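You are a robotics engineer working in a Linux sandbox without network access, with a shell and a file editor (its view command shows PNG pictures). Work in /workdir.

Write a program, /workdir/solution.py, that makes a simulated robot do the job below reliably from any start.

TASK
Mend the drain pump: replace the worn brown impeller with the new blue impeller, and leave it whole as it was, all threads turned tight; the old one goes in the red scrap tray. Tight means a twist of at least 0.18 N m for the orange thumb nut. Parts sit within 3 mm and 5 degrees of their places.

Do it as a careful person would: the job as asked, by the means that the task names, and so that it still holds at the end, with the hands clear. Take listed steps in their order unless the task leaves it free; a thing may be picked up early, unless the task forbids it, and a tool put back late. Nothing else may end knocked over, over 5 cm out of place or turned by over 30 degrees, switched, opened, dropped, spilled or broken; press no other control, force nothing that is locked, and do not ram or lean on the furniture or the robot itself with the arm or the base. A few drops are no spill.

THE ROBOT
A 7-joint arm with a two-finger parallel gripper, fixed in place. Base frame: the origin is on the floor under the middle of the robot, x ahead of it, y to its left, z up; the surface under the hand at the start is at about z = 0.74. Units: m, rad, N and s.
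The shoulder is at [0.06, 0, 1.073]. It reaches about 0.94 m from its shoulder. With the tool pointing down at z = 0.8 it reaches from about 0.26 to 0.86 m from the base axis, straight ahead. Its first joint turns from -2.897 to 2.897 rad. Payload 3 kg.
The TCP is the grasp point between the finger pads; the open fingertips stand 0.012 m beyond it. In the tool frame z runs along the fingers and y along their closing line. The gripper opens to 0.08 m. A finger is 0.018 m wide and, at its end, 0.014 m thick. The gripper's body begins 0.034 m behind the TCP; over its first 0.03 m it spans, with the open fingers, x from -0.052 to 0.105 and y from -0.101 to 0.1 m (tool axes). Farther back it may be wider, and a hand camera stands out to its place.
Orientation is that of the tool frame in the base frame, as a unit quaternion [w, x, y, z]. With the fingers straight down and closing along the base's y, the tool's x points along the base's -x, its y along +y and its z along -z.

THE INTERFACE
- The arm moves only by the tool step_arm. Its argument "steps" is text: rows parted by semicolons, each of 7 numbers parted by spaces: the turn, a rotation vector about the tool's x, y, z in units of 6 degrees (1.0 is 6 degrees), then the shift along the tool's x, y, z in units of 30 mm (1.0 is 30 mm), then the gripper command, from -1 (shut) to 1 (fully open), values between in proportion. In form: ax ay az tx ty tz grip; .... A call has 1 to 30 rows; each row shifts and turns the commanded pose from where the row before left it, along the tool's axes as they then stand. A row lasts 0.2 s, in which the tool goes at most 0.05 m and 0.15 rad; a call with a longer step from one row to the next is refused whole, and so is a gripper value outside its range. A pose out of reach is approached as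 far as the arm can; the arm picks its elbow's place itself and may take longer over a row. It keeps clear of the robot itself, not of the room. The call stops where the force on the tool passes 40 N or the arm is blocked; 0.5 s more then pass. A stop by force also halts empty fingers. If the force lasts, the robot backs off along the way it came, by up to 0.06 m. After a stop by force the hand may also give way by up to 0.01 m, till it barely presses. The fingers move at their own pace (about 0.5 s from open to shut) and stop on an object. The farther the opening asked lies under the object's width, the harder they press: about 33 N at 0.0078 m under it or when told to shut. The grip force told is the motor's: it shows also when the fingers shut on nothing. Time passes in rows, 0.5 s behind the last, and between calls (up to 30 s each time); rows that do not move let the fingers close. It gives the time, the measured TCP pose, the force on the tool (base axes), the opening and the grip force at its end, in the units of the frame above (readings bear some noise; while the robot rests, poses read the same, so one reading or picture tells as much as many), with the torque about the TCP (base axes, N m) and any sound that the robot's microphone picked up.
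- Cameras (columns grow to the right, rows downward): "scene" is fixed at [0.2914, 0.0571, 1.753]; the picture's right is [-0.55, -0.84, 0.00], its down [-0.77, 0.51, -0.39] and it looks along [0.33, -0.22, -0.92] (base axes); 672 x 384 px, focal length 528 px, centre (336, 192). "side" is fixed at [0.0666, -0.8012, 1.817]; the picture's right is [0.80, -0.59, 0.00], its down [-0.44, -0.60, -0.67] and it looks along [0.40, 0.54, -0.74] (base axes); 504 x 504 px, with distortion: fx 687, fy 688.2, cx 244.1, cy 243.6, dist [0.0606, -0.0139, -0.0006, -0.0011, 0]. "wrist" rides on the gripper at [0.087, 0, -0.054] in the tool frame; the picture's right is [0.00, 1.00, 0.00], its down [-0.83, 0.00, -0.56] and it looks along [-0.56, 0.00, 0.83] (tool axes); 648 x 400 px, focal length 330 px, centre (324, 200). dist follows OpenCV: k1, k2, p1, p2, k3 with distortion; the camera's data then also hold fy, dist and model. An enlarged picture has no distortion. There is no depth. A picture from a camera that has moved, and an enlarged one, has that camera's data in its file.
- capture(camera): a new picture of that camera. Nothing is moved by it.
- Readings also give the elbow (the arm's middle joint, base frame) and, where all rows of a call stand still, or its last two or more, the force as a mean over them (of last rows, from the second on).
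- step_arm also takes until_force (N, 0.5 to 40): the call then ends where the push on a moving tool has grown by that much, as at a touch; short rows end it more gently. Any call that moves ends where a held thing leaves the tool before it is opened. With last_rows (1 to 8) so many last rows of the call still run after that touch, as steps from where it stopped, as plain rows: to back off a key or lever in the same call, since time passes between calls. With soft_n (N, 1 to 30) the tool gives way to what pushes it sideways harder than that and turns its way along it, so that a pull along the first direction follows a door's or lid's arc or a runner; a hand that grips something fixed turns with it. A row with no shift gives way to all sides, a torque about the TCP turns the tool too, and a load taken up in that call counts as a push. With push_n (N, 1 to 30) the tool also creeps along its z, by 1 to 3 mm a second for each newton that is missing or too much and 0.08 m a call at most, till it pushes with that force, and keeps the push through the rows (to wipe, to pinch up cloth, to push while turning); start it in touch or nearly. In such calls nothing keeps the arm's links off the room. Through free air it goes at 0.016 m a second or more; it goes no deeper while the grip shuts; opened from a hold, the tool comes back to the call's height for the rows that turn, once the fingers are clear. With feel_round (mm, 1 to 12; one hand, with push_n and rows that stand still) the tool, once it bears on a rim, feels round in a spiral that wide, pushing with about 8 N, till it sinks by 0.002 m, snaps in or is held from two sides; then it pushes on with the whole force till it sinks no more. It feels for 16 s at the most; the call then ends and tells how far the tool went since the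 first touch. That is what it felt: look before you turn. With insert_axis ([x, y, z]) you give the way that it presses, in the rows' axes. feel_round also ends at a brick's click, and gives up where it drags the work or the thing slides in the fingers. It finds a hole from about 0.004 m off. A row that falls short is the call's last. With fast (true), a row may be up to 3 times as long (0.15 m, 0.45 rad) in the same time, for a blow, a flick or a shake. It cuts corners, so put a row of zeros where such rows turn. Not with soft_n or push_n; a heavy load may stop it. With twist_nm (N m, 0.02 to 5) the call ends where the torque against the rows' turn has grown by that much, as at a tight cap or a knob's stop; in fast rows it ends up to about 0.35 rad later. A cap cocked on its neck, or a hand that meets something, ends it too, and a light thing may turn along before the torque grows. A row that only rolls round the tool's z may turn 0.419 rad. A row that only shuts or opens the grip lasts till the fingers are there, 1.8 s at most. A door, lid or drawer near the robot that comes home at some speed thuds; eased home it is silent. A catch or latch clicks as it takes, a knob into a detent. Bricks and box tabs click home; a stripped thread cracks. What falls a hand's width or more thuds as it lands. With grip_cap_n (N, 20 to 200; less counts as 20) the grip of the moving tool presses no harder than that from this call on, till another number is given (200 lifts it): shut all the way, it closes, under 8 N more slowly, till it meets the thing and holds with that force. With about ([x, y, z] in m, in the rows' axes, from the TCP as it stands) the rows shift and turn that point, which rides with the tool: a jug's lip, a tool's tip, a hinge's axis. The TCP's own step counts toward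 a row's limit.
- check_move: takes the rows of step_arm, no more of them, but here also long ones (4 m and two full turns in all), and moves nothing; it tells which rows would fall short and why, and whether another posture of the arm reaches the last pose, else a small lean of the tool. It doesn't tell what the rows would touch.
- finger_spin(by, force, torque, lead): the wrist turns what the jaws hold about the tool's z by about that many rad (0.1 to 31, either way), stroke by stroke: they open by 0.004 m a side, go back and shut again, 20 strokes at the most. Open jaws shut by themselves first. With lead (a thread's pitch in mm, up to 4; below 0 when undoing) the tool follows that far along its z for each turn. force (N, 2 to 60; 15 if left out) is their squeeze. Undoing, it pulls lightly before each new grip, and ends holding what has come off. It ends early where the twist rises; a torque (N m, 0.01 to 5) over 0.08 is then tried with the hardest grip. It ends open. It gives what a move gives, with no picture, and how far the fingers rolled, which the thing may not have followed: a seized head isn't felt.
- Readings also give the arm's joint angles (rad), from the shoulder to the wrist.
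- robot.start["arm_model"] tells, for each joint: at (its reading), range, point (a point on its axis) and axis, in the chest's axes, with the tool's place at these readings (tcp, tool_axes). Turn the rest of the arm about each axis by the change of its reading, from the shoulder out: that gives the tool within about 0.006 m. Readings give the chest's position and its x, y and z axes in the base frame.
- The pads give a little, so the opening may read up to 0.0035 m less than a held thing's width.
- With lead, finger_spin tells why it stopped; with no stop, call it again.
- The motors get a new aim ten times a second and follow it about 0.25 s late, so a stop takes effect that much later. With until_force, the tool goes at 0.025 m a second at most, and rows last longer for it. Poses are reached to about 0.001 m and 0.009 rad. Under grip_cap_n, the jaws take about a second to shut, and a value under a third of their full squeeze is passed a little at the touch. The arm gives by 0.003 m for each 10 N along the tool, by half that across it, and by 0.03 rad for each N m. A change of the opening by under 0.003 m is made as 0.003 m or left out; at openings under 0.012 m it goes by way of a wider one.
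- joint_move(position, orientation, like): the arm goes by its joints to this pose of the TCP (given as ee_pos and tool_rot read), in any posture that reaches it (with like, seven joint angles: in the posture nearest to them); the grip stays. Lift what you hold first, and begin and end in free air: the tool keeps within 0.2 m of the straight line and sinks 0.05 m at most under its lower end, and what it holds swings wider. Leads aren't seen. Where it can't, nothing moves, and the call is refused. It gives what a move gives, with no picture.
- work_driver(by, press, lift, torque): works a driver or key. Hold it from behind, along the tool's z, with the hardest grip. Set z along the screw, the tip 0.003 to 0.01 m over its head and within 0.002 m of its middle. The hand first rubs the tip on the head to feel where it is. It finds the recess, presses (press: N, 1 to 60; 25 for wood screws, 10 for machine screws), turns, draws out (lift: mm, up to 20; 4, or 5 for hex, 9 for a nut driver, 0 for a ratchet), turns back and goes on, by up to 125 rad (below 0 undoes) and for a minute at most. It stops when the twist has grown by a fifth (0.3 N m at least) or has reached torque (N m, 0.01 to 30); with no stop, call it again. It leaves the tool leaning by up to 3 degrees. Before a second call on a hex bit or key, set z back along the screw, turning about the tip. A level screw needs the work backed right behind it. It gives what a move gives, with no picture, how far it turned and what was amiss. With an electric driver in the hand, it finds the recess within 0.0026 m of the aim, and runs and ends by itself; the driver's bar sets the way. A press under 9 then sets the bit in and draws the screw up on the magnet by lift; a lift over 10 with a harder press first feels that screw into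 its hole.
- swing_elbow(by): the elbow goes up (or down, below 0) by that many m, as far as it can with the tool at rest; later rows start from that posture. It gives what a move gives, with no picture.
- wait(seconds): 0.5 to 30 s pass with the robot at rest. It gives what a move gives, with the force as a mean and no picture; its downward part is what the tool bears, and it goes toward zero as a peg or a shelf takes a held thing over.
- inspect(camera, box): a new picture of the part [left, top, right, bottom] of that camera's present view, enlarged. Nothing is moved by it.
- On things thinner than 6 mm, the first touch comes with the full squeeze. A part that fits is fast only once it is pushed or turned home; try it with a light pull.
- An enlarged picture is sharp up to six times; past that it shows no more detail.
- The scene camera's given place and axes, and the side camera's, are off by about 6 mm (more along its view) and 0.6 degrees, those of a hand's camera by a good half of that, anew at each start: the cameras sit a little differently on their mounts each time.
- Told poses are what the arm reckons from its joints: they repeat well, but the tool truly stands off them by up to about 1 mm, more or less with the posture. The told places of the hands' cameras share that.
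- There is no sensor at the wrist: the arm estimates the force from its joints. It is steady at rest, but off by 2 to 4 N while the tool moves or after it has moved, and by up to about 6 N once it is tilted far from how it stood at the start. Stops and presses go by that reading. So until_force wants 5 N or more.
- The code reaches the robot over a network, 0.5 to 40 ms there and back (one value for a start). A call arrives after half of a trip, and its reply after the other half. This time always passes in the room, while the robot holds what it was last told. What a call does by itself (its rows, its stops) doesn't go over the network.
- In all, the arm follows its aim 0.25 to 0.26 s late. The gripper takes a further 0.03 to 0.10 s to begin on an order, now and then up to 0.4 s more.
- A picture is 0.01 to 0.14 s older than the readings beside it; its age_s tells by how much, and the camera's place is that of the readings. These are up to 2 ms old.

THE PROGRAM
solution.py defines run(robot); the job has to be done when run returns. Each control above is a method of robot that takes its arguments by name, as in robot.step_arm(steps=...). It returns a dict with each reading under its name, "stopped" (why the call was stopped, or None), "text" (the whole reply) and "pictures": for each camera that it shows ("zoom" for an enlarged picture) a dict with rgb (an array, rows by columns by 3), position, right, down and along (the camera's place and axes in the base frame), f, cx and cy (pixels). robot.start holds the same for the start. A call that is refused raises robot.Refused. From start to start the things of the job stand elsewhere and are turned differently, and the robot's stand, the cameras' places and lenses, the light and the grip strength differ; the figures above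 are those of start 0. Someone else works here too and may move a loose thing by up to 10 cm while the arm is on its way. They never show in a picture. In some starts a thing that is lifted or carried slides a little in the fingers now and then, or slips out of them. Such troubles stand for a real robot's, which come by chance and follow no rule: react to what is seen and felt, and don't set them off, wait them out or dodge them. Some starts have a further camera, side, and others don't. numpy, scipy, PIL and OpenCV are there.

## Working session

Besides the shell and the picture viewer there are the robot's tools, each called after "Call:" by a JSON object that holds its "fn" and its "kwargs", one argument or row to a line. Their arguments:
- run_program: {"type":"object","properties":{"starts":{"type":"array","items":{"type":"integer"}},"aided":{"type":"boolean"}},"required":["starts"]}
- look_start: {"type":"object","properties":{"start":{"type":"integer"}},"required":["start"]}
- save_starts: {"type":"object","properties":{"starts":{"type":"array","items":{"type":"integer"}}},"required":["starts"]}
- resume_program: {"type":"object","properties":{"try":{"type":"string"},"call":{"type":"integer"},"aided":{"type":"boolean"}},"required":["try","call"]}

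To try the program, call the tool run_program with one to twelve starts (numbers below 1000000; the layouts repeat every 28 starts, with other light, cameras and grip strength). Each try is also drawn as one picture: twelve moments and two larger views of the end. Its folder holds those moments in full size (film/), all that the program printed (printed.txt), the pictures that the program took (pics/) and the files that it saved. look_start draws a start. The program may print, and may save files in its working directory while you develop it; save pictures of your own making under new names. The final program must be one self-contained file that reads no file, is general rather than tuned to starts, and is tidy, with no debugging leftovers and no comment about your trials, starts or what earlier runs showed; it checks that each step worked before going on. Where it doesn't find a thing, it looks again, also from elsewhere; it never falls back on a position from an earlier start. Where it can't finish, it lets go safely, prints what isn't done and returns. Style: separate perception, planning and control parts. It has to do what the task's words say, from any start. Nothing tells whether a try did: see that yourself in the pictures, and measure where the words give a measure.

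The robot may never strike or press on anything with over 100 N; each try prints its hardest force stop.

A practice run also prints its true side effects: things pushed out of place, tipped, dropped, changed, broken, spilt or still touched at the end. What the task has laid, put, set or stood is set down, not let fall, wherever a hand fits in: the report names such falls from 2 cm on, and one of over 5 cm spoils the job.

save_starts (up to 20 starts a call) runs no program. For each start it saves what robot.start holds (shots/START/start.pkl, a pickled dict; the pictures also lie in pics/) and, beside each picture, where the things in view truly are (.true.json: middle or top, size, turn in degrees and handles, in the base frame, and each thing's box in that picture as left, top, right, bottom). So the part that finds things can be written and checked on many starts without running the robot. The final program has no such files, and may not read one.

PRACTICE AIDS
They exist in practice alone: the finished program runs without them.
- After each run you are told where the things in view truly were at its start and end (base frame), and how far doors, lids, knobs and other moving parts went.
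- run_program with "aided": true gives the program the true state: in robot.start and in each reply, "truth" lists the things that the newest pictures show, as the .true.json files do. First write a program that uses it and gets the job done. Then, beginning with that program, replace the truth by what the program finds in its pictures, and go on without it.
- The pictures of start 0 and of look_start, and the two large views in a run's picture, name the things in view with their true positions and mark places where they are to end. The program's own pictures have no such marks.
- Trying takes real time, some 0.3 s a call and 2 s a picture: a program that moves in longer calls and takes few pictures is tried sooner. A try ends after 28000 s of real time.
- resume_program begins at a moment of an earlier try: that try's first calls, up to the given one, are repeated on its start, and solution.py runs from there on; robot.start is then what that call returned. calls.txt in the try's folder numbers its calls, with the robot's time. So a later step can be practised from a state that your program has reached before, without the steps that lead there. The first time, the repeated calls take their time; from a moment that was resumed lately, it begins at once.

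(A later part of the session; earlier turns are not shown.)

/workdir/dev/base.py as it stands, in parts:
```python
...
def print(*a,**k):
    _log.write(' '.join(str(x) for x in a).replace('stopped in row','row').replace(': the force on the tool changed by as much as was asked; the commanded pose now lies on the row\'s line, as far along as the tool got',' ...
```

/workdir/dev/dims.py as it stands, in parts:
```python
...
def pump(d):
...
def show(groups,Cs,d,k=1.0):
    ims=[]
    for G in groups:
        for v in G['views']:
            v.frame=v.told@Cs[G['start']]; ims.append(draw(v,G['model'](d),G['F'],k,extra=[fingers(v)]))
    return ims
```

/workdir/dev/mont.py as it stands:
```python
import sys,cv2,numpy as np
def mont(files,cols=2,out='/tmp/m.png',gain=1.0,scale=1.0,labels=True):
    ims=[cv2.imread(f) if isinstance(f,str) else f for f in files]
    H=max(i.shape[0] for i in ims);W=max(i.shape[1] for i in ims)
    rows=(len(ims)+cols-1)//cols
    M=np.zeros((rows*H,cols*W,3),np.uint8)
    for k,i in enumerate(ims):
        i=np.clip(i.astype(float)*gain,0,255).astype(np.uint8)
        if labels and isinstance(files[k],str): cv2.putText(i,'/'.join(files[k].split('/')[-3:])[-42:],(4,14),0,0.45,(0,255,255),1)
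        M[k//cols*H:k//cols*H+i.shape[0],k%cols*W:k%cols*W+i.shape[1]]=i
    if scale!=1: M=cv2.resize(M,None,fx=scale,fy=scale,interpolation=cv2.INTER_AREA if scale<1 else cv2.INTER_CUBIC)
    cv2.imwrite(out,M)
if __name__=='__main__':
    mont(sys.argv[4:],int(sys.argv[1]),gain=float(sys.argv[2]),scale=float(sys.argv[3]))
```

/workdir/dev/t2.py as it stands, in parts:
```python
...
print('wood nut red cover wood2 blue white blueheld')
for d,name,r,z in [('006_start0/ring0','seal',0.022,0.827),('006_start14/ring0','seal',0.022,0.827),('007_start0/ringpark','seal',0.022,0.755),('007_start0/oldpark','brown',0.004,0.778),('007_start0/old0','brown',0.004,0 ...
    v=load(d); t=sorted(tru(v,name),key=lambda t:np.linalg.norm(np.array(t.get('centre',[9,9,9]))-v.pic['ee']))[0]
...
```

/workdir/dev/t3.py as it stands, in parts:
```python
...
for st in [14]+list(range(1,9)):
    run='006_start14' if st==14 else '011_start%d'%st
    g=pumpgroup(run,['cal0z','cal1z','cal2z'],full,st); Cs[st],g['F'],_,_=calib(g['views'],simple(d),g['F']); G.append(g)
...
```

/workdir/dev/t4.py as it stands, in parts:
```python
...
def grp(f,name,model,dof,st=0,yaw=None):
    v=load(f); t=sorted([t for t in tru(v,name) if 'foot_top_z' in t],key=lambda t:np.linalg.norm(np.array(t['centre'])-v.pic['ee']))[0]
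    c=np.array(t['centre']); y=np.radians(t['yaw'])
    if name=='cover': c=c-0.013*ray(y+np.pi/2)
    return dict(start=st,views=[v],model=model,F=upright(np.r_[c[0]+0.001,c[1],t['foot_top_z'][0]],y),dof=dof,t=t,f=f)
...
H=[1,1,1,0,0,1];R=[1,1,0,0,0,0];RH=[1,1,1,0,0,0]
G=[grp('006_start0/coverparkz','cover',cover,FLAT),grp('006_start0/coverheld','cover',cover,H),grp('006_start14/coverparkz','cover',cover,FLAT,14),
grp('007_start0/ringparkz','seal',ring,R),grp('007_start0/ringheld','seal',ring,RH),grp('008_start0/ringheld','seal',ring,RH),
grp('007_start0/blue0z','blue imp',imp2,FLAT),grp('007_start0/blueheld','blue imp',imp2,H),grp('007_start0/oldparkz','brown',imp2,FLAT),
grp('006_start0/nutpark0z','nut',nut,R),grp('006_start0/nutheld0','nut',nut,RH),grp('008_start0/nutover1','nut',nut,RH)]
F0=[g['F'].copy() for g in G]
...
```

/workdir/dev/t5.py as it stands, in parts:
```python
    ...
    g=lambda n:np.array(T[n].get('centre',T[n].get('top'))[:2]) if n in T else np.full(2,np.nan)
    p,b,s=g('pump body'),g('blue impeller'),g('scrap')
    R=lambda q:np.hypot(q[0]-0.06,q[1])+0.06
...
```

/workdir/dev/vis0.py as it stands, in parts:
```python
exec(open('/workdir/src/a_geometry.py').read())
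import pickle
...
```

```bash
cd /workdir; cp src/a_geometry.py dev/geo0.py; sed -i "s#/workdir/src/a_geometry.py#/workdir/dev/geo0.py#" dev/vis0.py
cat > src/a_geometry.py <<'E'
"""Replace the impeller of a drain pump.

The pump is taken apart (three thumb nuts, cover, seal ring, worn impeller) and
put together again round the new impeller. Every part is found by fitting a
model of its edges to pictures of the hand camera, both where it lies and in the
fingers, and every step is checked before the next one begins.

Sections: geometry, models, perception, planning, control, the job.
Units are m, rad, N and s; poses are 4 x 4 matrices in the base frame.
"""
import copy
from dataclasses import dataclass
from functools import cached_property
from typing import NamedTuple

import cv2
import numpy as np
from scipy import ndimage
from scipy.spatial.transform import Rotation

MM = 0.001
X, Y, UP = np.eye(3)
TABLE = 0.74


# =============================================================================
# Geometry
# =============================================================================

def turn(rotvec):
    return Rotation.from_rotvec(rotvec).as_matrix()


def rotvec_of(matrix):
    return Rotation.from_matrix(matrix).as_rotvec()


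def pose(position=(0, 0, 0), rotation=None):
    result = np.eye(4)
    result[:3, 3] = position
    if rotation is not None:
        result[:3, :3] = rotation
    return result


def spin(yaw):
    return pose(rotation=turn(yaw * UP))


def inverse(frame):
    return np.linalg.inv(frame)


def apply(frame, points):
    return np.asarray(points) @ frame[:3, :3].T + frame[:3, 3]


def origin(frame):
    return frame[:3, 3].copy()


def shifted(frame, shift):
    return pose(shift) @ frame


def turned(frame, rotvec, about):
    return pose(about, turn(rotvec)) @ pose(-about) @ frame


def at_height(point, height):
    return np.array([point[0], point[1], height])


def ray(angle):
    return np.array([np.cos(angle), np.sin(angle), 0.0])


def bearing(vector):
    return float(np.arctan2(vector[1], vector[0]))


def tilt_of(frame):
    return float(np.arccos(np.clip(frame[2, 2], -1, 1)))


def unit(vector):
    return vector / (np.linalg.norm(vector, axis=-1, keepdims=True) + 1e-12)


def wrap(angle, period=2 * np.pi):
    return (angle + period / 2) % period - period / 2


def flat_distance(a, b):
    return float(np.hypot(a[0] - b[0], a[1] - b[1]))


def lattice(*axes):
    return np.stack(np.meshgrid(*axes, indexing="ij"), -1).reshape(-1, len(axes))


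def spread(low, high, step):
    return np.linspace(low, high, int(np.ceil((high - low) / step - 1e-6)) + 1)


def hand_pose(position, yaw, lean=(0, 0, 0)):
    """Fingers down with the camera looking towards yaw, then leant by a level rotation vector."""
    return pose(position, turn(lean) @ turn(yaw * UP) @ np.diag([-1.0, 1.0, -1.0]))


def lean_of(hand):
    axis = np.cross(-UP, hand[:3, 2])
    return unit(axis) * np.arctan2(np.linalg.norm(axis), -hand[2, 2])


def yaw_of(hand):
    return bearing(turn(-lean_of(hand)) @ -hand[:3, 0])


def _slab(start, step, low, high):
    step = np.where(np.abs(step) < 1e-12, 1e-12, step)
    a, b = (low - start) / step, (high - start) / step
    return np.minimum(a, b), np.maximum(a, b)


def _line(a, b, spacing):
    count = max(2, int(np.linalg.norm(b - a) / spacing))
    share = (np.arange(count)[:, None] + 0.5) / count
    return a + share * (b - a), np.tile(unit(b - a), (count, 1))


def _circle(radius, height, spacing):
    angle = np.linspace(0, 2 * np.pi, max(12, int(2 * np.pi * radius / spacing)), endpoint=False)
    cos, sin = np.cos(angle), np.sin(angle)
    return np.c_[radius * cos, radius * sin, height + 0 * cos], np.c_[-sin, cos, 0 * cos]


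class Solid:
    """A piece of a model. 'show' names those of its edges that pictures can be matched to."""

    SKIN = 0.2 * MM     # solids are shrunk by this much so as not to hide their own edges

    def __init__(self, show, colour):
        self.place, self.show, self.colour = np.eye(4), show.split(), colour


class Tube(Solid):
    """An upright cylinder, with or without a bore. Sizes are given in mm."""

    def __init__(self, radius, low, high, bore=0.0, x=0.0, show="top bottom sides", colour=None):
        super().__init__(show, colour)
        self.radius, self.low, self.high, self.bore = np.array([radius, low, high, bore]) * MM
        self.place = pose(x * MM * X)

    def edges(self, eye, spacing):
        for name, height in (("top", self.high), ("bottom", self.low)):
            if name in self.show:
                yield _circle(self.radius, height, spacing)
                if self.bore:
                    yield _circle(self.bore, height, spacing)
        distance = np.hypot(*eye[:2])
        if "sides" in self.show and distance > 1.5 * self.radius:
            for sign in (-1, 1):
                foot = self.radius * ray(bearing(eye) + sign * np.arccos(self.radius / distance))
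                yield _line(foot + self.low * UP, foot + self.high * UP, spacing)

    def surface(self, spacing):
        radii = spread(self.bore, self.radius, spacing)
        heights = spread(self.low, self.high, spacing)
        circles = [(radius, height) for radius in (radii[1:] + radii[:-1]) / 2 for height in heights[[0, -1]]]
        circles += [(self.radius, height) for height in (heights[1:] + heights[:-1]) / 2]
        return np.concatenate([_circle(radius, height, spacing)[0] for radius, height in circles])

    @staticmethod
    def _chord(points, step, radius):
        a = np.sum(step[:, :2] ** 2, 1) + 1e-15
        b = np.sum(points[:, :2] * step[:, :2], 1)
        root = np.sqrt(np.maximum(b * b - a * (np.sum(points[:, :2] ** 2, 1) - radius ** 2), 0))
        return (-b - root) / a, (-b + root) / a

    def hides(self, points, eye):
        step = eye - points
        enter, leave = _slab(points[:, 2], step[:, 2], self.low + self.SKIN, self.high - self.SKIN)
        near, far = self._chord(points, step, self.radius - self.SKIN)
        enter, leave = np.maximum(np.maximum(enter, near), 0), np.minimum(np.minimum(leave, far), 1)
        blocked = leave > enter
        if self.bore:
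            near, far = self._chord(points, step, self.bore + self.SKIN)
            blocked &= (near > enter) | (far < leave)
        return blocked

    def covers(self, points):
        radius = np.hypot(points[:, 0], points[:, 1])
        return ((radius < self.radius - self.SKIN) & (radius > self.bore + self.SKIN)
                & (points[:, 2] > self.low - self.SKIN) & (points[:, 2] < self.high + self.SKIN))


class Box(Solid):
    """A box between two corners, given in mm."""

    def __init__(self, low, high, show="", colour=None):
        super().__init__(show, colour)
        self.low, self.high = np.minimum(low, high) * MM, np.maximum(low, high) * MM

    def edges(self, eye, spacing):
        (x0, y0, z0), (x1, y1, z1) = self.low, self.high
        corners = [(x0, y0), (x1, y0), (x1, y1), (x0, y1)]
        for name, height in (("top", z1), ("bottom", z0)):
            if name in self.show:
                for a, b in zip(corners, corners[1:] + corners[:1]):
                    yield _line(at_height(a, height), at_height(b, height), 1.5 * spacing)

    def surface(self, spacing):
        points = lattice(*[spread(low, high, spacing) for low, high in zip(self.low, self.high)])
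        return points[np.any(np.isclose(points, self.low) | np.isclose(points, self.high), 1)]

    def hides(self, points, eye):
        enter, leave = _slab(points, eye - points, self.low + self.SKIN, self.high - self.SKIN)
        return np.minimum(leave.min(1), 1) > np.maximum(enter.max(1), 0)

    def covers(self, points):
        skin = self.SKIN * np.array([1, 1, -1])
        return np.all((points > self.low + skin) & (points < self.high - skin), 1)


def moved(solids, frame):
    copies = [copy.copy(solid) for solid in solids]
    for solid in copies:
        solid.place = frame @ solid.place
    return copies


def around(solids, angles):
    return [solid for angle in angles for solid in moved(solids, spin(angle))]


def surface_of(solids, spacing):
    return np.concatenate([apply(solid.place, solid.surface(spacing)) for solid in solids])


def hidden_by(solids, points, eye):
    """Which points lie behind one of the solids, or on the seam where two of them join."""
    hidden = np.zeros(len(points), bool)
    for solid in solids:
        back = inverse(solid.place)
        hidden |= solid.hides(apply(back, points), apply(back, eye))
    return hidden


E
python3 - <<'E'
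s=open('/workdir/src/a_geometry.py').read()
# keep the simpler seam handling: solids are a little taller than drawn
s=s.replace('''self.low + self.SKIN, self.high - self.SKIN)
        near, far''','''self.low - self.SKIN / 4, self.high + self.SKIN / 4)
        near, far''')
s=s.replace('''        enter, leave = _slab(points, eye - points, self.low + self.SKIN, self.high - self.SKIN)
''','''        skin = self.SKIN * np.array([1, 1, -0.25])
        enter, leave = _slab(points, eye - points, self.low + skin, self.high - skin)
''')
import re
s=re.sub(r"\n    def covers\(self, points\):\n(?:        .*\n)+","",s)
open('/workdir/src/a_geometry.py','w').write(s)
E
grep -n "covers" src/a_geometry.py
```

```text
(no output)
```

```bash
cd /workdir; python3 - <<'E'
s=open('/workdir/src/a_geometry.py').read()
s=s.replace('show="top bottom sides", colour=None):\n        super().__init__(show, colour)\n        self.radius','show="top bottom sides", colour=None):\n        super().__init__(show, colour)\n        self.radius')
s=s.replace('''        for name, height in (("top", self.high), ("bottom", self.low)):
            if name in self.show:
                yield _circle(self.radius, height, spacing)
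                if self.bore:
                    yield _circle(self.bore, height, spacing)
''','''        for name, radius, height in (("top", self.radius, self.high), ("bottom", self.radius, self.low),
                                     ("mouth", self.bore, self.high), ("outlet", self.bore, self.low)):
            if name in self.show:
                yield _circle(radius, height, spacing)
''')
s=s.replace("heights = spread(self.low, self.high, spacing)","heights = spread(self.low - self.SKIN, self.high + self.SKIN, spacing)")
s=s.replace('''        points = lattice(*[spread(low, high, spacing) for low, high in zip(self.low, self.high)])
        return points[np.any(np.isclose(points, self.low) | np.isclose(points, self.high), 1)]
''','''        low, high = self.low - self.SKIN, self.high + self.SKIN
        points = lattice(*[spread(a, b, spacing) for a, b in zip(low, high)])
        return points[np.any(np.isclose(points, low) | np.isclose(points, high), 1)]
''')
open('/workdir/src/a_geometry.py','w').write(s)
E
cat > src/b_models.py <<'E'
# =============================================================================
# Models
# =============================================================================

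STUD_ANGLES = np.radians([90, 210, 330])
STUD_CIRCLE = 52 * MM
STUD_TIP = 101 * MM
PUMP_TOP = 125 * MM
TRAY_FLOOR = 4 * MM
TRAY_INSIDE = np.array([128, 108]) * MM

PUMP_BODY = [
    Box((-80, -65, 0), (80, 65, 8), "top"),                         # base plate
    Box((-17.4, -55.4, 10), (17.4, -30, 39), "top", "red"),         # coil
    Box((-24, -29, 8), (24, 24, 38)),                               # motor
    Tube(34, 50, 56.6, show="bottom"),                              # flange
    Tube(30.9, 56.6, 78.4, 25.2, show="top mouth sides"),           # housing
    Box((25, -11, 54), (78, 11, 76)),                               # outlet
] + around([
    Tube(4.9, 8, 50, x=52, show="sides"),                           # leg
    Tube(7.5, 50, 87, x=52),                                        # post
    Tube(2.7, 87, 101, x=52, show="top sides"),                     # stud
    Box((28, -2, 52), (46, 2, 72)),                                 # web
], STUD_ANGLES)


@dataclass(frozen=True, eq=False)
class Part:
    """A kind of loose part. Its frame is at the middle of its foot, with z along its axis."""
    name: str
    colour: str
    solids: list
    radius: float
    height: float
    symmetry: int       # it looks the same so many times in a turn; 0 if it is round
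    seat: float         # height of its foot above the table when it is fitted
    entry: float        # height at which its foot meets the pump when it is lowered
    grip: float         # height of the TCP above its foot
    width: float        # where it is gripped
    opening: float      # of the jaws round it
    squeeze: float      # opening asked for to hold it


def impeller(name, colour):
    solids = [Tube(22, 0, 2.5, show="top bottom", colour=colour),
              Tube(7, 2.5, 33.7, show="top sides", colour=colour)]
    solids += around([Box((6, -1.25, 2.5), (21.5, 1.25, 12.3), "top")], np.arange(4) * np.pi / 2)
    return Part(name, colour, solids, radius=0.022, height=0.034, symmetry=4, seat=0.0575, entry=0.079,
                grip=0.0355, width=0.014, opening=0.026, squeeze=0.0)


WORN = impeller("worn impeller", "brown")
SPARE = impeller("new impeller", "blue")
RING = Part("seal ring", "black",
            [Tube(28.8, 6, 15, 14.9, show="top bottom sides mouth", colour="black"),
             Tube(24.3, 0, 6, 14.9, show="outlet")],
            radius=0.029, height=0.015, symmetry=0, seat=0.072, entry=0.079,
            grip=0.0205, width=0.0576, opening=0.070, squeeze=0.053)
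COVER = Part("cover", "grey",
             [Tube(33, 0, 5, 10.25, show="top bottom", colour="grey"),
              Tube(14, 5, 38, 10.25, show="top sides mouth", colour="grey")]
             + around([Tube(10.5, 0, 5, 3.7, x=52, show="top bottom mouth outlet", colour="grey"),
                       Box((30, -8, 0), (46, 8, 5), "top")], STUD_ANGLES),
             radius=0.063, height=0.038, symmetry=3, seat=0.087, entry=STUD_TIP,
             grip=0.026, width=0.028, opening=0.045, squeeze=0.0)
NUT = Part("thumb nut", "orange",
           [Tube(12.63, 6.2, 16, 3.2, show="top bottom mouth", colour="orange"), Tube(7, 0, 6.2, 3.2, show="")],
           radius=0.013, height=0.016, symmetry=0, seat=0.092, entry=STUD_TIP,
           grip=0.018, width=0.0253, opening=0.033, squeeze=0.0)

THREAD_PITCH = 1 * MM
THREAD_LENGTH = 6 * MM      # a nut that is off its thread stands so high on the stud's plain end


def finger_solids(gap):
    """The fingers in the tool frame."""
    inner = gap / 2 / MM
    return [solid for side in (-1, 1) for solid in (
        Box((-9.5, side * (inner + 0.5), -12), (9.5, side * (inner + 16), 12)),
        Box((-11, side * (inner + 3), -34), (11, side * (inner + 28), -6)))]


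PALM = [Box((-52, -101, -64), (52, 101, -34)), Box((52, -30, -84), (107, 30, -34))]


@dataclass(eq=False)
class Item:
    """One loose part and what is known of it."""
    part: Part
    seat: np.ndarray            # its place in the pump's frame
    fitted: bool = True
    frame: np.ndarray = None    # where it was last seen
    grip: np.ndarray = None     # its place in the tool frame while it is held

    def solids(self, frame=None):
        return moved(self.part.solids, self.frame if frame is None else frame)


def new_item(part, stud_angle=None, fitted=True):
    offset = 0 * X if stud_angle is None else STUD_CIRCLE * ray(stud_angle)
    return Item(part, pose(offset + part.seat * UP), fitted)


E
cat > src/c_perception.py <<'E'
# =============================================================================
# Perception
# =============================================================================

# Colours as log(red / green) and log(blue / green) against those of the table's wood,
# with their tolerance and their range of log brightness against the wood.
COLOURS = {
    "wood": (0.0, 0.0, 0.055, -0.9, 0.7),
    "orange": (0.55, -0.72, 0.33, -2.4, 0.6),
    "red": (0.80, 0.04, 0.28, -2.2, 0.3),
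    "blue": (-0.64, 0.77, 0.30, -2.8, -0.2),
    "grey": (-0.13, 0.19, 0.11, -2.0, -0.25),
    "black": (-0.07, 0.13, 0.25, -5.0, -1.25),
    "brown": (0.17, -0.24, 0.16, -2.6, -0.45),
}
USUAL_WOOD = np.array([0.11, -0.21, 4.6])


class Fit(NamedTuple):
    frame: np.ndarray
    edges: float        # share of the model's visible edges that the picture shows
    colour: float       # share of its visible surface that has the right colour

    @property
    def good(self):
        return self.edges > 0.4 and self.colour > 0.4

    @property
    def score(self):
        return self.edges + self.colour


class View:
    """A picture with its camera."""

    def __init__(self, picture, correction=np.eye(4), wood=USUAL_WOOD):
        axes = np.stack([picture["right"], picture["down"], picture["along"]], 1)
        self.told = pose(picture["position"], Rotation.from_matrix(axes).as_matrix())
        self.frame = self.told @ correction
        self.focal = picture["f"]
        self.centre = np.array([picture["cx"], picture["cy"]]) - 0.5
        self.rgb = np.asarray(picture["rgb"], np.float32)
        self.size = np.array(self.rgb.shape[1::-1])
        self.wood = wood
        self.fingers = []

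    @property
    def eye(self):
        return origin(self.frame)

    @cached_property
    def tone(self):
        return cv2.GaussianBlur(np.log(self.rgb + 15), (0, 0), 0.8)

    @cached_property
    def hues(self):
        red, green, blue = cv2.split(np.log(cv2.GaussianBlur(self.rgb, (0, 0), 1.0) + 4))
        return np.dstack([red - green, blue - green, (red + green + blue) / 3])

    def mask(self, colour):
        red, blue, tolerance, darkest, lightest = COLOURS[colour]
        hues = self.hues - self.wood
        return ((np.hypot(hues[..., 0] - red, hues[..., 1] - blue) < tolerance)
                & (hues[..., 2] > darkest) & (hues[..., 2] < lightest))

    def project(self, points):
        local = apply(inverse(self.frame), points)
        return local[..., :2] / np.maximum(local[..., 2:], 1e-3) * self.focal + self.centre

    def ground(self, pixel, height):
        sight = self.frame[:3, :3] @ np.r_[(np.asarray(pixel) - self.centre) / self.focal, 1]
        return self.eye + sight * (height - self.eye[2]) / min(sight[2], -0.05)

    def scale(self, point):
        """Pixels to a metre at the point."""
        return self.focal / np.linalg.norm(point - self.eye)

    def inside(self, pixels, margin=3):
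        return np.all((pixels > margin) & (pixels < self.size - 1 - margin), -1)

    def sees(self, points, blockers):
        return self.inside(self.project(points)) & ~hidden_by(blockers + self.fingers, points, self.eye)

    def sample(self, image, pixels):
        index = np.rint(pixels).astype(int)
        return image[np.clip(index[..., 1], 0, self.size[1] - 1), np.clip(index[..., 0], 0, self.size[0] - 1)]


def outline(view, solids, blockers, spacing):
    """Visible edge points of the solids, with the edges' normals in the picture."""
    pieces = [(apply(solid.place, points), along @ solid.place[:3, :3].T) for solid in solids
              for points, along in solid.edges(apply(inverse(solid.place), view.eye), spacing)]
    points, along = (np.concatenate(column) for column in zip(*pieces))
    seen = view.sees(points, solids + blockers)
    points, along = points[seen], along[seen]
    tangents = unit(view.project(points + 1e-4 * along) - view.project(points))
    return points, tangents[:, ::-1] * [1, -1]


def patches(view, solids, blockers, spacing):
    """Visible surface points of the solids, by colour."""
    for colour in sorted({solid.colour for solid in solids if solid.colour}):
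        points = surface_of([solid for solid in solids if solid.colour == colour], spacing)
        yield colour, points[view.sees(points, solids + blockers)]


def colour_share(view, solids, blockers):
    hits = [view.sample(view.mask(colour), view.project(points))
            for colour, points in patches(view, solids, blockers, 3 * MM)]
    hits = np.concatenate(hits)
    return float(hits.mean()) if len(hits) >= 10 else 1.0


def match_edges(view, solids, blockers, reach):
    """Seek each edge point across its edge.

    Returns the points, the way each has to move, how far, and how clear the edge is.
    """
    points, normals = outline(view, solids, blockers, 1.5 * MM)
    if len(points) < 20:
        return points[:0], points[:0], np.zeros(0), np.zeros(0)
    pixels = view.project(points)
    span = max(2.0, reach * view.scale(points.mean(0)))
    steps = np.arange(-np.ceil(span) - 1, np.ceil(span) + 1.1, 0.5)
    profiles = 0
    for aside in (-1.5, 0, 1.5):
        start = pixels + aside * normals[:, ::-1] * [1, -1]
        spots = (start[:, None] + normals[:, None] * steps[:, None]).astype(np.float32)
        profiles += cv2.remap(view.tone, spots, None, cv2.INTER_CUBIC, borderMode=cv2.BORDER_REPLICATE) / 3
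    slopes = np.linalg.norm(profiles[:, 2:] - profiles[:, :-2], axis=2)
    before, here, after, steps = slopes[:, :-2], slopes[:, 1:-1], slopes[:, 2:], steps[2:-2]
    peaks = (here >= after) & (here > before)
    best = np.argmax(peaks * np.sqrt(here) * np.exp(-0.85 * (steps / span) ** 2), 1)
    before, here, after = (values[np.arange(len(best)), best] for values in (before, here, after))
    offsets = steps[best] + 0.25 * np.clip((before - after) / (before - 2 * here + after - 1e-9), -2, 2)
    clarity = np.clip((here - 0.012) / 0.06, 0, 1) * peaks.any(1)
    depth = (points - view.eye) @ view.frame[:3, 2]
    ways = np.c_[normals, -np.sum(normals * (pixels - view.centre), 1) / view.focal] @ view.frame[:3, :3].T
    return points, ways, offsets * depth / view.focal, clarity


def robust_step(jacobian, misses, clarity, reach, so_far):
    """One Gauss-Newton step for unknowns that are scaled to a unit prior."""
    step = np.zeros(len(so_far))
    for width in (0.7, 0.4, 0.3):
        weights = clarity / (1 + ((misses - jacobian @ step) / (width * reach)) ** 2) / MM ** 2
        normal = jacobian.T @ (jacobian * weights[:, None]) + np.eye(len(step))
        step = np.linalg.solve(normal, jacobian.T @ (weights * misses) - so_far)
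    return step


def freedom(shift, rotation=(0, 0, 0), axes=np.eye(3)):
    """How far a frame may be off along and about three axes: one twist in each row."""
    return np.kron(np.eye(2), axes.T) * np.r_[shift, rotation][:, None]


def twisted(frame, twist):
    return shifted(turned(frame, twist[3:], origin(frame)), twist[:3])


ON_TABLE = freedom((0.01, 0.01, 0), (0, 0, 0.2))
REACHES = np.array([3, 2, 1.4, 1, 0.8, 0.7]) * MM


def judge(view, model, frame, blockers):
    solids = moved(model, frame)
    _, _, misses, clarity = match_edges(view, solids, blockers, REACHES[-1])
    near = np.abs(misses) < max(0.55 * MM, 0.9 / view.scale(origin(frame)))
    edges = float(np.mean(near & (clarity > 0.15))) if len(misses) else 0.0
    return Fit(frame, edges, colour_share(view, solids, blockers))


def refine(view, model, frame, free, blockers=(), reaches=REACHES):
    """Move the model within its freedom until its edges lie on those of the picture."""
    blockers, start, state = list(blockers), frame, np.zeros(len(free))
    for reach in reaches:
        points, ways, misses, clarity = match_edges(view, moved(model, frame), blockers, reach)
        jacobian = np.c_[ways, np.cross(points - origin(frame), ways)] @ free.T
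        state += robust_step(jacobian, misses, clarity, reach, state)
        frame = twisted(start, state @ free)
    return judge(view, model, frame, blockers)


def scan(view, model, frames, shifts, blockers=()):
    """The best of the frames, each tried at all the shifts, by blurred edges and by colour."""
    blockers = list(blockers)
    blur = max(0.8, 1.2 * MM * view.scale(origin(frames[0])))
    smooth = cv2.GaussianBlur(view.tone, (0, 0), blur)
    slopes = np.stack([cv2.Sobel(smooth, cv2.CV_32F, *order, ksize=1) for order in ((1, 0), (0, 1))], -1)
    tensor = np.einsum("...ci,...cj->...ij", slopes, slopes) * (1.25 * blur) ** 2
    masks = {solid.colour: view.mask(solid.colour) for solid in model if solid.colour}
    best, best_score = frames[0], -np.inf
    for frame in frames:
        solids = moved(model, frame)
        points, normals = outline(view, solids, blockers, 4 * MM)
        if len(points) < 8:
            continue
        there = view.sample(tensor, view.project(points + shifts[:, None]))
        across = np.einsum("pi,spij,pj->sp", normals, there, normals)
        along = there[..., 0, 0] + there[..., 1, 1] - across
        contrast = np.sqrt(np.maximum(across - along, 0))
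        scores = 2 * np.mean(contrast / (contrast + 0.2), 1)
        for colour, points in patches(view, solids, blockers, 5 * MM):
            if len(points):
                scores += view.sample(masks[colour], view.project(points + shifts[:, None])).mean(1) / len(masks)
        if scores.max() > best_score:
            best, best_score = shifted(frame, shifts[np.argmax(scores)]), scores.max()
    return best


def level_shifts(span, step=2.5 * MM):
    return lattice(spread(-span, span, step), spread(-span, span, step), [0.0])


def spins(frame, symmetry, step=0.1):
    """The frame turned about its own axis to each angle that looks different."""
    if not symmetry:
        return [frame]
    return [frame @ spin(yaw) for yaw in spread(-np.pi / symmetry, np.pi / symmetry, step)]


def blobs(view, colour, height, least, most):
    """Middles of the patches of a colour whose area, lying at that height, is in a range."""
    mask = cv2.morphologyEx(view.mask(colour).astype(np.uint8), cv2.MORPH_OPEN, np.ones((2, 2), np.uint8))
    _, _, stats, middles = cv2.connectedComponentsWithStats(mask)
    points = []
    for area, middle in zip(stats[1:, cv2.CC_STAT_AREA], middles[1:]):
        point = view.ground(middle, height)
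        depth = (point - view.eye) @ view.frame[:3, 2]
        area *= depth ** 3 / view.focal ** 2 / np.linalg.norm(point - view.eye)
        if least < area < most and depth < 1.5:
            points.append(point)
    return points


def pump_candidates(view, model, nuts):
    """Poses of the pump that would put one of its nuts, or else its coil, on a patch of that colour."""
    if nuts:
        colour, anchor = "orange", origin(nuts[0].seat) + 0.012 * UP
    else:
        colour, anchor = "red", np.array([0, -0.045, 0.034])
    found = []
    for point in blobs(view, colour, TABLE + anchor[2], 1.5e-4, 2.5e-3)[:12]:
        frames = [pose(point) @ spin(yaw) @ pose(-anchor) for yaw in spread(-np.pi, np.pi, 0.1)]
        found.append(refine(view, model, scan(view, model, frames, level_shifts(5 * MM)), ON_TABLE))
    return sorted(found, key=lambda fit: -fit.score)


def calibrate(views, model, frame):
    """The error in the hand camera's told place, and the pose of a model, from several views of it."""
    free = freedom((0.01, 0.01, 0.0003), (0, 0, 0.2))
    mount = freedom((0.004, 0.004, 0.005), (0.008, 0.008, 0.008))
    start, state, correction = frame, np.zeros(12), np.eye(4)
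    for reach in np.array([6, 5, 4, 3, 2, 1.4, 1, 0.8, 0.7, 0.7]) * MM:
        rows = []
        for view in views:
            points, ways, misses, clarity = match_edges(view, moved(model, frame), [], reach)
            axes = view.frame[:3, :3]
            rows.append((np.c_[np.c_[ways, np.cross(points - origin(frame), ways)] @ free.T,
                               -np.c_[ways @ axes, np.cross(points - view.eye, ways) @ axes] @ mount.T],
                         misses, clarity))
        state += robust_step(*(np.concatenate(column) for column in zip(*rows)), reach, state)
        frame, correction = twisted(start, state[:6] @ free), twisted(np.eye(4), state[6:] @ mount)
        for view in views:
            view.frame = view.told @ correction
    return correction, frame


def wood_colour(view, middle):
    """The colour of the table round a point on it."""
    points = np.array([middle + radius * ray(angle) for radius in (0.12, 0.14, 0.16)
                       for angle in spread(0, 2 * np.pi, 0.05)])
    pixels = view.project(points[view.sees(points, [])])
    return np.median(view.sample(view.hues, pixels), 0)


def bare_wood(view):
    """Where the picture shows the table and no sharp edge."""
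    slope = np.linalg.norm(np.gradient(view.tone.mean(2)), axis=0)
    return view.mask("wood") & (slope < 0.06)


def scrap_tray(view):
    """The frame of the red tray's floor, with x along its length, if the picture shows all of it."""
    count, labels, stats, _ = cv2.connectedComponentsWithStats(view.mask("red").astype(np.uint8))
    for label in sorted(range(1, count), key=lambda label: -stats[label, cv2.CC_STAT_AREA])[:4]:
        hull = cv2.convexHull(cv2.findNonZero((labels == label).astype(np.uint8)))[:, 0]
        rim = np.array([view.ground(pixel, TABLE + 0.026)[:2] for pixel in hull], np.float32)
        middle, sides, angle = cv2.minAreaRect(rim)
        if view.inside(hull, 1).all() and 0.105 < min(sides) < 0.145 and 0.125 < max(sides) < 0.17:
            yaw = np.radians(angle) + (np.pi / 2 if sides[1] > sides[0] else 0)
            return pose(at_height(middle, TABLE + TRAY_FLOOR)) @ spin(yaw)
    return None


E
cat > dev/vis.py <<'E'
import pickle,json,glob,sys,time
sys.path.insert(0,'/workdir/dev')
for _f in sorted(glob.glob('/workdir/src/[a-f]_*.py')): exec(compile(open(_f).read(),_f,'exec'))
from mont import mont
np.set_printoptions(precision=2,suppress=True,linewidth=200)
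def load(f,C=np.eye(4),wood=USUAL_WOOD):
    p=pickle.load(open('/workdir/runs/'+f+'.pkl','rb')); v=View(p,C,wood); v.pic=p
    if 'rot' in p:
        q=p['rot']; v.hand=pose(p['ee'],Rotation.from_quat([*q[1:],q[0]]).as_matrix()); v.fingers=moved(finger_solids(p['gap']),v.hand)
    return v
def tru(v,name): return sorted([t for t in v.pic['truth'] if name in t['name'] and 'centre' in t],key=lambda t:np.linalg.norm(np.array(t['centre'])-v.pic['ee']))
def draw(view,solids,blockers=(),k=1,gain=1.4,im=None,col=(0,255,0)):
    if im is None: im=cv2.resize(np.clip(view.rgb[:,:,::-1]*gain,0,255).astype(np.uint8),None,fx=k,fy=k,interpolation=cv2.INTER_CUBIC)
    if solids:
        P,_=outline(view,solids,list(blockers),0.002)
        for u in (view.project(P)+0.5)*k-0.5: cv2.circle(im,(int(u[0]*16),int(u[1]*16)),12,col,-1,cv2.LINE_AA,4)
    return im
def items0(): return [new_item(RING),new_item(COVER)]+[new_item(NUT,a) for a in STUD_ANGLES]
def model_of(items): return PUMP_BODY+[s for i in items for s in i.solids(i.seat)]
E
cat > dev/t6.py <<'E'
exec(open('/workdir/dev/vis.py').read())
I=items0(); M=model_of(I)
for i in range(28):
    S=pickle.load(open('/workdir/shots/%d/start.pkl'%i,'rb')); T={t['name']:t for t in json.load(open('/workdir/shots/%d/pics/000_scene.true.json'%i))['things']}
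    b=T.get('pump body'); out=[]
    for cam in('scene','wrist'):
        v=View(S['pictures'][cam]); t=time.time(); c=pump_candidates(v,M,I[2:])
        out.append('%s n%d %.1fs '%(cam,len(c),time.time()-t)+' '.join('(%.0f %.0f° %.2f %.2f)'%(flat_distance(origin(f.frame),b['centre'])*1000,np.degrees(wrap(bearing(f.frame[:3,0])-np.radians(b['yaw']))),f.edges,f.colour) for f in c[:1]+c[3:4]))
        tr=scrap_tray(v)
        if tr is not None and 'scrap' in T: out.append('tray %.0f %.0f°'%(flat_distance(origin(tr),T['scrap']['top'])*1000,np.degrees(wrap(bearing(tr[:3,0])-np.radians(T['scrap']['yaw']),np.pi))))
    print(i,' | '.join(out),flush=True)
E
time python3 dev/t6.py
```

```text
0 scene n3 6.2s (12 -0° 0.93 0.57) | tray 17 -1° | wrist n4 8.8s (6 -120° 0.79 0.77) (415 -97° 0.39 0.09) | tray 7 -0°
1 scene n2 4.8s (18 120° 0.81 0.64) | tray 16 1° | wrist n0 0.0s 
2 scene n3 6.8s (12 -120° 0.77 0.78) | tray 12 -0° | wrist n4 9.1s (4 -120° 0.70 0.77) (292 -103° 0.45 0.06) | tray 8 -1°
3 scene n1 2.1s (4 -121° 0.77 0.30) | tray 4 -0° | wrist n2 4.5s (2 120° 0.82 0.54) | tray 8 0°
4 scene n3 6.9s (9 0° 0.89 0.58) | tray 8 -0° | wrist n3 6.5s (2 0° 0.94 0.75)
5 scene n3 6.1s (9 121° 0.81 0.52) | tray 7 1° | wrist n4 7.4s (1 121° 0.79 0.65) (258 56° 0.39 0.06)
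6 scene n1 1.8s (4 0° 0.83 0.49) | tray 10 0° | wrist n3 5.5s (4 119° 0.80 0.76) | tray 7 0°
7 scene n0 0.0s  | tray 1 0° | wrist n2 3.6s (8 120° 0.64 0.43)
8 scene n3 5.4s (5 1° 0.86 0.44) | tray 6 1° | wrist n0 0.0s 
9 scene n3 5.5s (25 0° 0.82 0.27) | tray 25 -0° | wrist n2 3.8s (3 0° 0.87 0.38) | tray 16 -1°
10 scene n3 5.8s (9 -0° 0.89 0.58) | tray 11 -0° | wrist n1 1.9s (2 0° 0.78 0.33) | tray 15 1°
11 scene n2 3.6s (2 -0° 0.92 0.54) | tray 7 0° | wrist n4 7.2s (5 120° 0.72 0.57) (357 149° 0.47 0.20)
12 scene n1 1.8s (10 -0° 0.91 0.19) | tray 12 -0° | wrist n0 0.0s 
13 scene n4 7.3s (8 0° 0.95 0.55) (392 -138° 0.51 0.02) | tray 8 1° | wrist n0 0.0s 
14 scene n3 5.5s (20 -121° 0.76 0.61) | tray 19 -0° | wrist n0 0.0s  | tray 6 -0°
15 scene n4 7.3s (11 0° 0.94 0.51) (453 -168° 0.42 0.04) | tray 7 -1° | wrist n2 3.7s (1 0° 0.91 0.52)
16 scene n0 0.0s  | tray 24 1° | wrist n3 5.8s (2 0° 0.87 0.34)
17 scene n0 0.0s  | tray 15 -0° | wrist n3 5.6s (4 -0° 0.93 0.80)
18 scene n1 2.0s (7 0° 0.93 0.16) | tray 6 -0° | wrist n2 3.7s (11 119° 0.62 0.47)
19 scene n1 1.8s (9 1° 0.93 0.31) | tray 12 -0° | wrist n3 5.5s (3 121° 0.82 0.60) | tray 13 -0°
20 scene n3 5.5s (14 0° 0.88 0.54) | tray 14 -0° | wrist n3 5.7s (2 -120° 0.81 0.73) | tray 9 0°
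21 scene n3 5.6s (7 120° 0.78 0.68) | tray 13 -0° | wrist n2 3.8s (3 -120° 0.67 0.64) | tray 13 89°
22 scene n3 5.7s (11 0° 0.84 0.26) | tray 16 0° | wrist n2 3.9s (6 121° 0.54 0.33)
23 scene n4 7.5s (9 -1° 0.93 0.59) (335 -161° 0.42 0.04) | tray 6 -1° | wrist n4 7.4s (6 119° 0.70 0.85) (346 175° 0.35 0.22)
24 scene n3 5.5s (10 -0° 0.84 0.37) | tray 15 -1° | wrist n0 0.0s 
25 scene n3 5.5s (15 -120° 0.77 0.71) | tray 12 -0° | wrist n4 7.4s (5 120° 0.75 0.58) (163 16° 0.39 0.37)
26 scene n3 5.6s (3 -0° 0.86 0.61) | tray 3 0° | wrist n2 3.8s (8 -120° 0.72 0.63)
27 scene n3 5.6s (8 -1° 0.89 0.37) | tray 7 -0° | wrist n3 5.6s (7 -1° 0.78 0.41)
real	4m8.357s
user	4m6.930s
sys	0m0.681s
```

```bash
cd /workdir; cat > dev/t7.py <<'E'
exec(open('/workdir/dev/vis.py').read())
I=items0(); M=model_of(I); acc={}
def add(tag,v,solids,bl=[]):
    for c,P in patches(v,solids,bl,0.002):
        h=v.sample(v.hues,v.project(P))-v.wood
        acc.setdefault((c,tag),[]).append(np.c_[np.degrees(np.arctan2(h[:,1],h[:,0])),np.hypot(h[:,0],h[:,1]),h[:,2]])
W={};CC={}
for run in ['006_start0','006_start14']+['011_start%d'%i for i in range(1,13)]:
    V=[load(run+'/cal%dz'%k) for k in range(3)]; b=tru(V[0],'pump body')[0]
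    C,F=calibrate(V,M,pose(at_height(b['centre'],TABLE))@spin(np.radians(b['yaw'])))
    w=wood_colour(load(run+'/cal1',C),origin(F)); W[run]=w; CC[run]=C
    for v in V: v.wood=w; add('cal',v,moved(M,F))
    print(run,w,[tuple(np.round(judge(v,M,F,[])[1:],2).tolist()) for v in V])
    if '011' in run:
        v=load(run+'/over',C,w); add('over',v,moved(M,F))
        for n in('blue1z','held1z','held2','put'):
            v=load(run+'/'+n,C,w); t=tru(v,'blue imp')[0]
            f=refine(v,SPARE.solids,pose(at_height(t['centre'],t['foot_top_z'][0]))@spin(np.radians(t['yaw'])),freedom((.01,.01,.001),(0,0,.1))); add(n,v,moved(SPARE.solids,f.frame))
pickle.dump((W,CC),open('/workdir/dev/wc.pkl','wb'))
for st in('0','14'):
  r0='006_start'+st
  for f,name,P in [('006_start%s/'%st+n,a,b) for n,a,b in[('coverparkz','cover',COVER),('coverheld','cover',COVER),('nutheld0','nut',NUT),('nutheld1','nut',NUT),('nutpark0z','nut',NUT),('nutpark2z','nut',NUT),('ring0z','seal',RING)]]+([('007_start0/ringheld','seal',RING),('007_start0/ringparkz','seal',RING),('007_start0/oldheld','brown',WORN),('007_start0/oldparkz','brown',WORN)] if st=='0' else []):
    v=load(f,CC[r0],W[r0]); t=tru(v,name)[0]; y=np.radians(t['yaw']); c=np.array(t['centre'])-(0.013*ray(y+np.pi/2) if P is COVER else 0)
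    ft=refine(v,P.solids,pose(at_height(c,t['foot_top_z'][0]))@spin(y),freedom((.01,.01,.001),(0,0,.1))); add(f.split('/')[1].rstrip('012z'),v,moved(P.solids,ft.frame)); print(f,round(ft.edges,2),end='; ')
print()
for k in sorted(acc):
    a=np.concatenate(acc[k]); print(k,len(a),'hue',np.percentile(a[:,0],[5,25,50,75,95]).round(),'sat',np.percentile(a[:,1],[5,25,50,75,95]),'lum',np.percentile(a[:,2],[5,50,95]))
E
time python3 dev/t7.py
```

```text
006_start0 [ 0.08 -0.21  4.6 ] [(0.84, 0.57), (0.89, 0.68), (0.88, 0.75)]
006_start14 [ 0.08 -0.19  4.54] [(0.82, 0.57), (0.91, 0.65), (0.91, 0.8)]
011_start1 [ 0.1  -0.23  4.57] [(0.83, 0.52), (0.86, 0.67), (0.86, 0.79)]
011_start2 [ 0.07 -0.2   4.46] [(0.83, 0.45), (0.89, 0.59), (0.87, 0.75)]
011_start3 [ 0.12 -0.2   4.72] [(0.9, 0.64), (0.87, 0.66), (0.88, 0.68)]
011_start4 [ 0.15 -0.27  4.42] [(0.83, 0.59), (0.88, 0.6), (0.88, 0.65)]
011_start5 [ 0.16 -0.27  4.71] [(0.84, 0.77), (0.87, 0.66), (0.9, 0.72)]
011_start6 [ 0.11 -0.25  4.62] [(0.87, 0.61), (0.91, 0.76), (0.88, 0.78)]
011_start7 [ 0.08 -0.22  4.75] [(0.89, 0.56), (0.91, 0.62), (0.92, 0.79)]
011_start8 [ 0.1  -0.15  4.81] [(0.93, 0.77), (0.89, 0.7), (0.82, 0.68)]
011_start9 [ 0.13 -0.2   4.81] [(0.89, 0.57), (0.86, 0.67), (0.88, 0.76)]
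011_start10 [ 0.12 -0.18  4.71] [(0.9, 0.51), (0.88, 0.77), (0.84, 0.84)]
011_start11 [ 0.08 -0.15  4.59] [(0.86, 0.47), (0.93, 0.73), (0.87, 0.85)]
011_start12 [ 0.12 -0.23  4.69] [(0.85, 0.58), (0.85, 0.67), (0.87, 0.8)]
006_start0/coverparkz 0.98; 006_start0/coverheld 0.98; 006_start0/nutheld0 0.89; 006_start0/nutheld1 0.85; 006_start0/nutpark0z 0.97; 006_start0/nutpark2z 0.92; 006_start0/ring0z 0.95; 007_start0/ringheld 0.83; 007_start0/ringparkz 1.0; 007_start0/oldheld 0.94; 007_start0/oldparkz 0.99; 006_start14/coverparkz 0.97; 006_start14/coverheld 0.97; 006_start14/nutheld0 0.91; 006_start14/nutheld1 0.91; 006_start14/nutpark0z 0.96; 006_start14/nutpark2z 0.93; 006_start14/ring0z 0.96; Traceback (most recent call last):
  File "/workdir/dev/t7.py", line 27, in <module>
    a=np.concatenate(acc[k]); print(k,len(a),'hue',np.percentile(a[:,0],[5,25,50,75,95]).round(),'sat',np.percentile(a[:,1],[5,25,50,75,95]),'lum',np.percentile(a[:,2],[5,50,95]))
                                                   ~~~~~~~~~~~~~^^^^^^^^^^^^^^^^^^^^^^^^
    return _quantile_unchecked(
        a, q, axis, out, overwrite_input, method, keepdims, weights)
    return _ureduce(a,
                    func=_quantile_ureduce_func,
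    ...<5 lines>...
                    overwrite_input=overwrite_input,
                    method=method)
    r = func(a, **kwargs)
    result = _quantile(arr,
                       quantiles=q,
    ...<2 lines>...
                       out=out,
                       weights=wgt)
    slices_having_nans = np.isnan(arr[-1, ...])
                                  ~~~^^^^^^^^^
IndexError: index -1 is out of bounds for axis 0 with size 0

real	0m17.882s
user	0m17.646s
sys	0m0.162s
```

```bash
cd /workdir; sed -i 's/    a=np.concatenate(acc\[k\]); print/    a=np.concatenate(acc[k])\n    if len(a): print/' dev/t7.py; python3 dev/t7.py | tail -n +16
```

```text
('black', 'ring') 1361 hue [-138.  110.  122.  135.  164.] sat [0.04 0.08 0.12 0.16 0.2 ] lum [-2.33 -1.87 -1.43]
('black', 'ringheld') 672 hue [-79. 105. 121. 133. 155.] sat [0.02 0.08 0.12 0.15 0.19] lum [-2.74 -2.35 -0.24]
('black', 'ringpark') 681 hue [-102.  115.  120.  126.  150.] sat [0.02 0.06 0.16 0.19 0.2 ] lum [-1.89 -1.6  -1.34]
('blue', 'blue1z') 6067 hue [117. 124. 131. 134. 140.] sat [0.46 0.78 0.98 1.12 1.34] lum [-1.6  -0.99 -0.54]
('blue', 'held1z') 5223 hue [111. 118. 125. 134. 141.] sat [0.33 0.56 0.78 1.17 1.44] lum [-2.19 -1.24 -0.51]
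('blue', 'held2') 5294 hue [107. 115. 122. 128. 136.] sat [0.26 0.46 0.77 0.96 1.21] lum [-2.51 -1.51 -0.68]
('blue', 'put') 6125 hue [112. 122. 128. 132. 139.] sat [0.32 0.74 0.91 1.02 1.27] lum [-2.01 -1.1  -0.56]
('brown', 'oldheld') 454 hue [-65. -59. -55. -46.  95.] sat [0.03 0.13 0.23 0.29 0.37] lum [-2.48 -1.51 -0.59]
('brown', 'oldpark') 514 hue [-55. -50. -42. -34. 141.] sat [0.03 0.19 0.23 0.29 0.6 ] lum [-1.5  -1.08 -0.4 ]
('grey', 'cal') 49494 hue [107. 119. 121. 123. 127.] sat [0.12 0.2  0.24 0.26 0.28] lum [-1.16 -0.55 -0.2 ]
('grey', 'coverheld') 2171 hue [118. 123. 125. 129. 137.] sat [0.11 0.16 0.2  0.25 0.28] lum [-2.03 -1.11 -0.44]
('grey', 'coverpark') 2907 hue [119. 122. 124. 128. 136.] sat [0.07 0.18 0.23 0.26 0.27] lum [-1.51 -0.81 -0.46]
('grey', 'over') 14768 hue [ 65. 119. 121. 123. 126.] sat [0.12 0.22 0.25 0.27 0.28] lum [-1.04 -0.59 -0.37]
('orange', 'cal') 30816 hue [-59. -52. -45. -36. -22.] sat [0.2  0.48 0.69 0.87 1.09] lum [-1.27 -0.61 -0.18]
('orange', 'nutheld') 912 hue [-56. -52. -45. -37. -15.] sat [0.25 0.63 0.75 0.92 1.07] lum [-2.18 -1.43 -0.75]
('orange', 'nutpark') 977 hue [-56. -53. -50. -47. -41.] sat [0.43 0.74 0.83 0.91 1.05] lum [-1.55 -1.17 -0.87]
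('orange', 'over') 9000 hue [-57. -52. -46. -36. -19.] sat [0.19 0.41 0.69 0.88 1.02] lum [-1.17 -0.61 -0.22]
('red', 'cal') 15632 hue [-15.  -5.  15.  64. 116.] sat [0.1  0.15 0.27 0.52 0.66] lum [-1.24 -0.56  0.23]
('red', 'over') 8906 hue [-14.  -6.  17.  94. 118.] sat [0.1  0.13 0.23 0.52 0.67] lum [-1.37 -0.69 -0.05]
```

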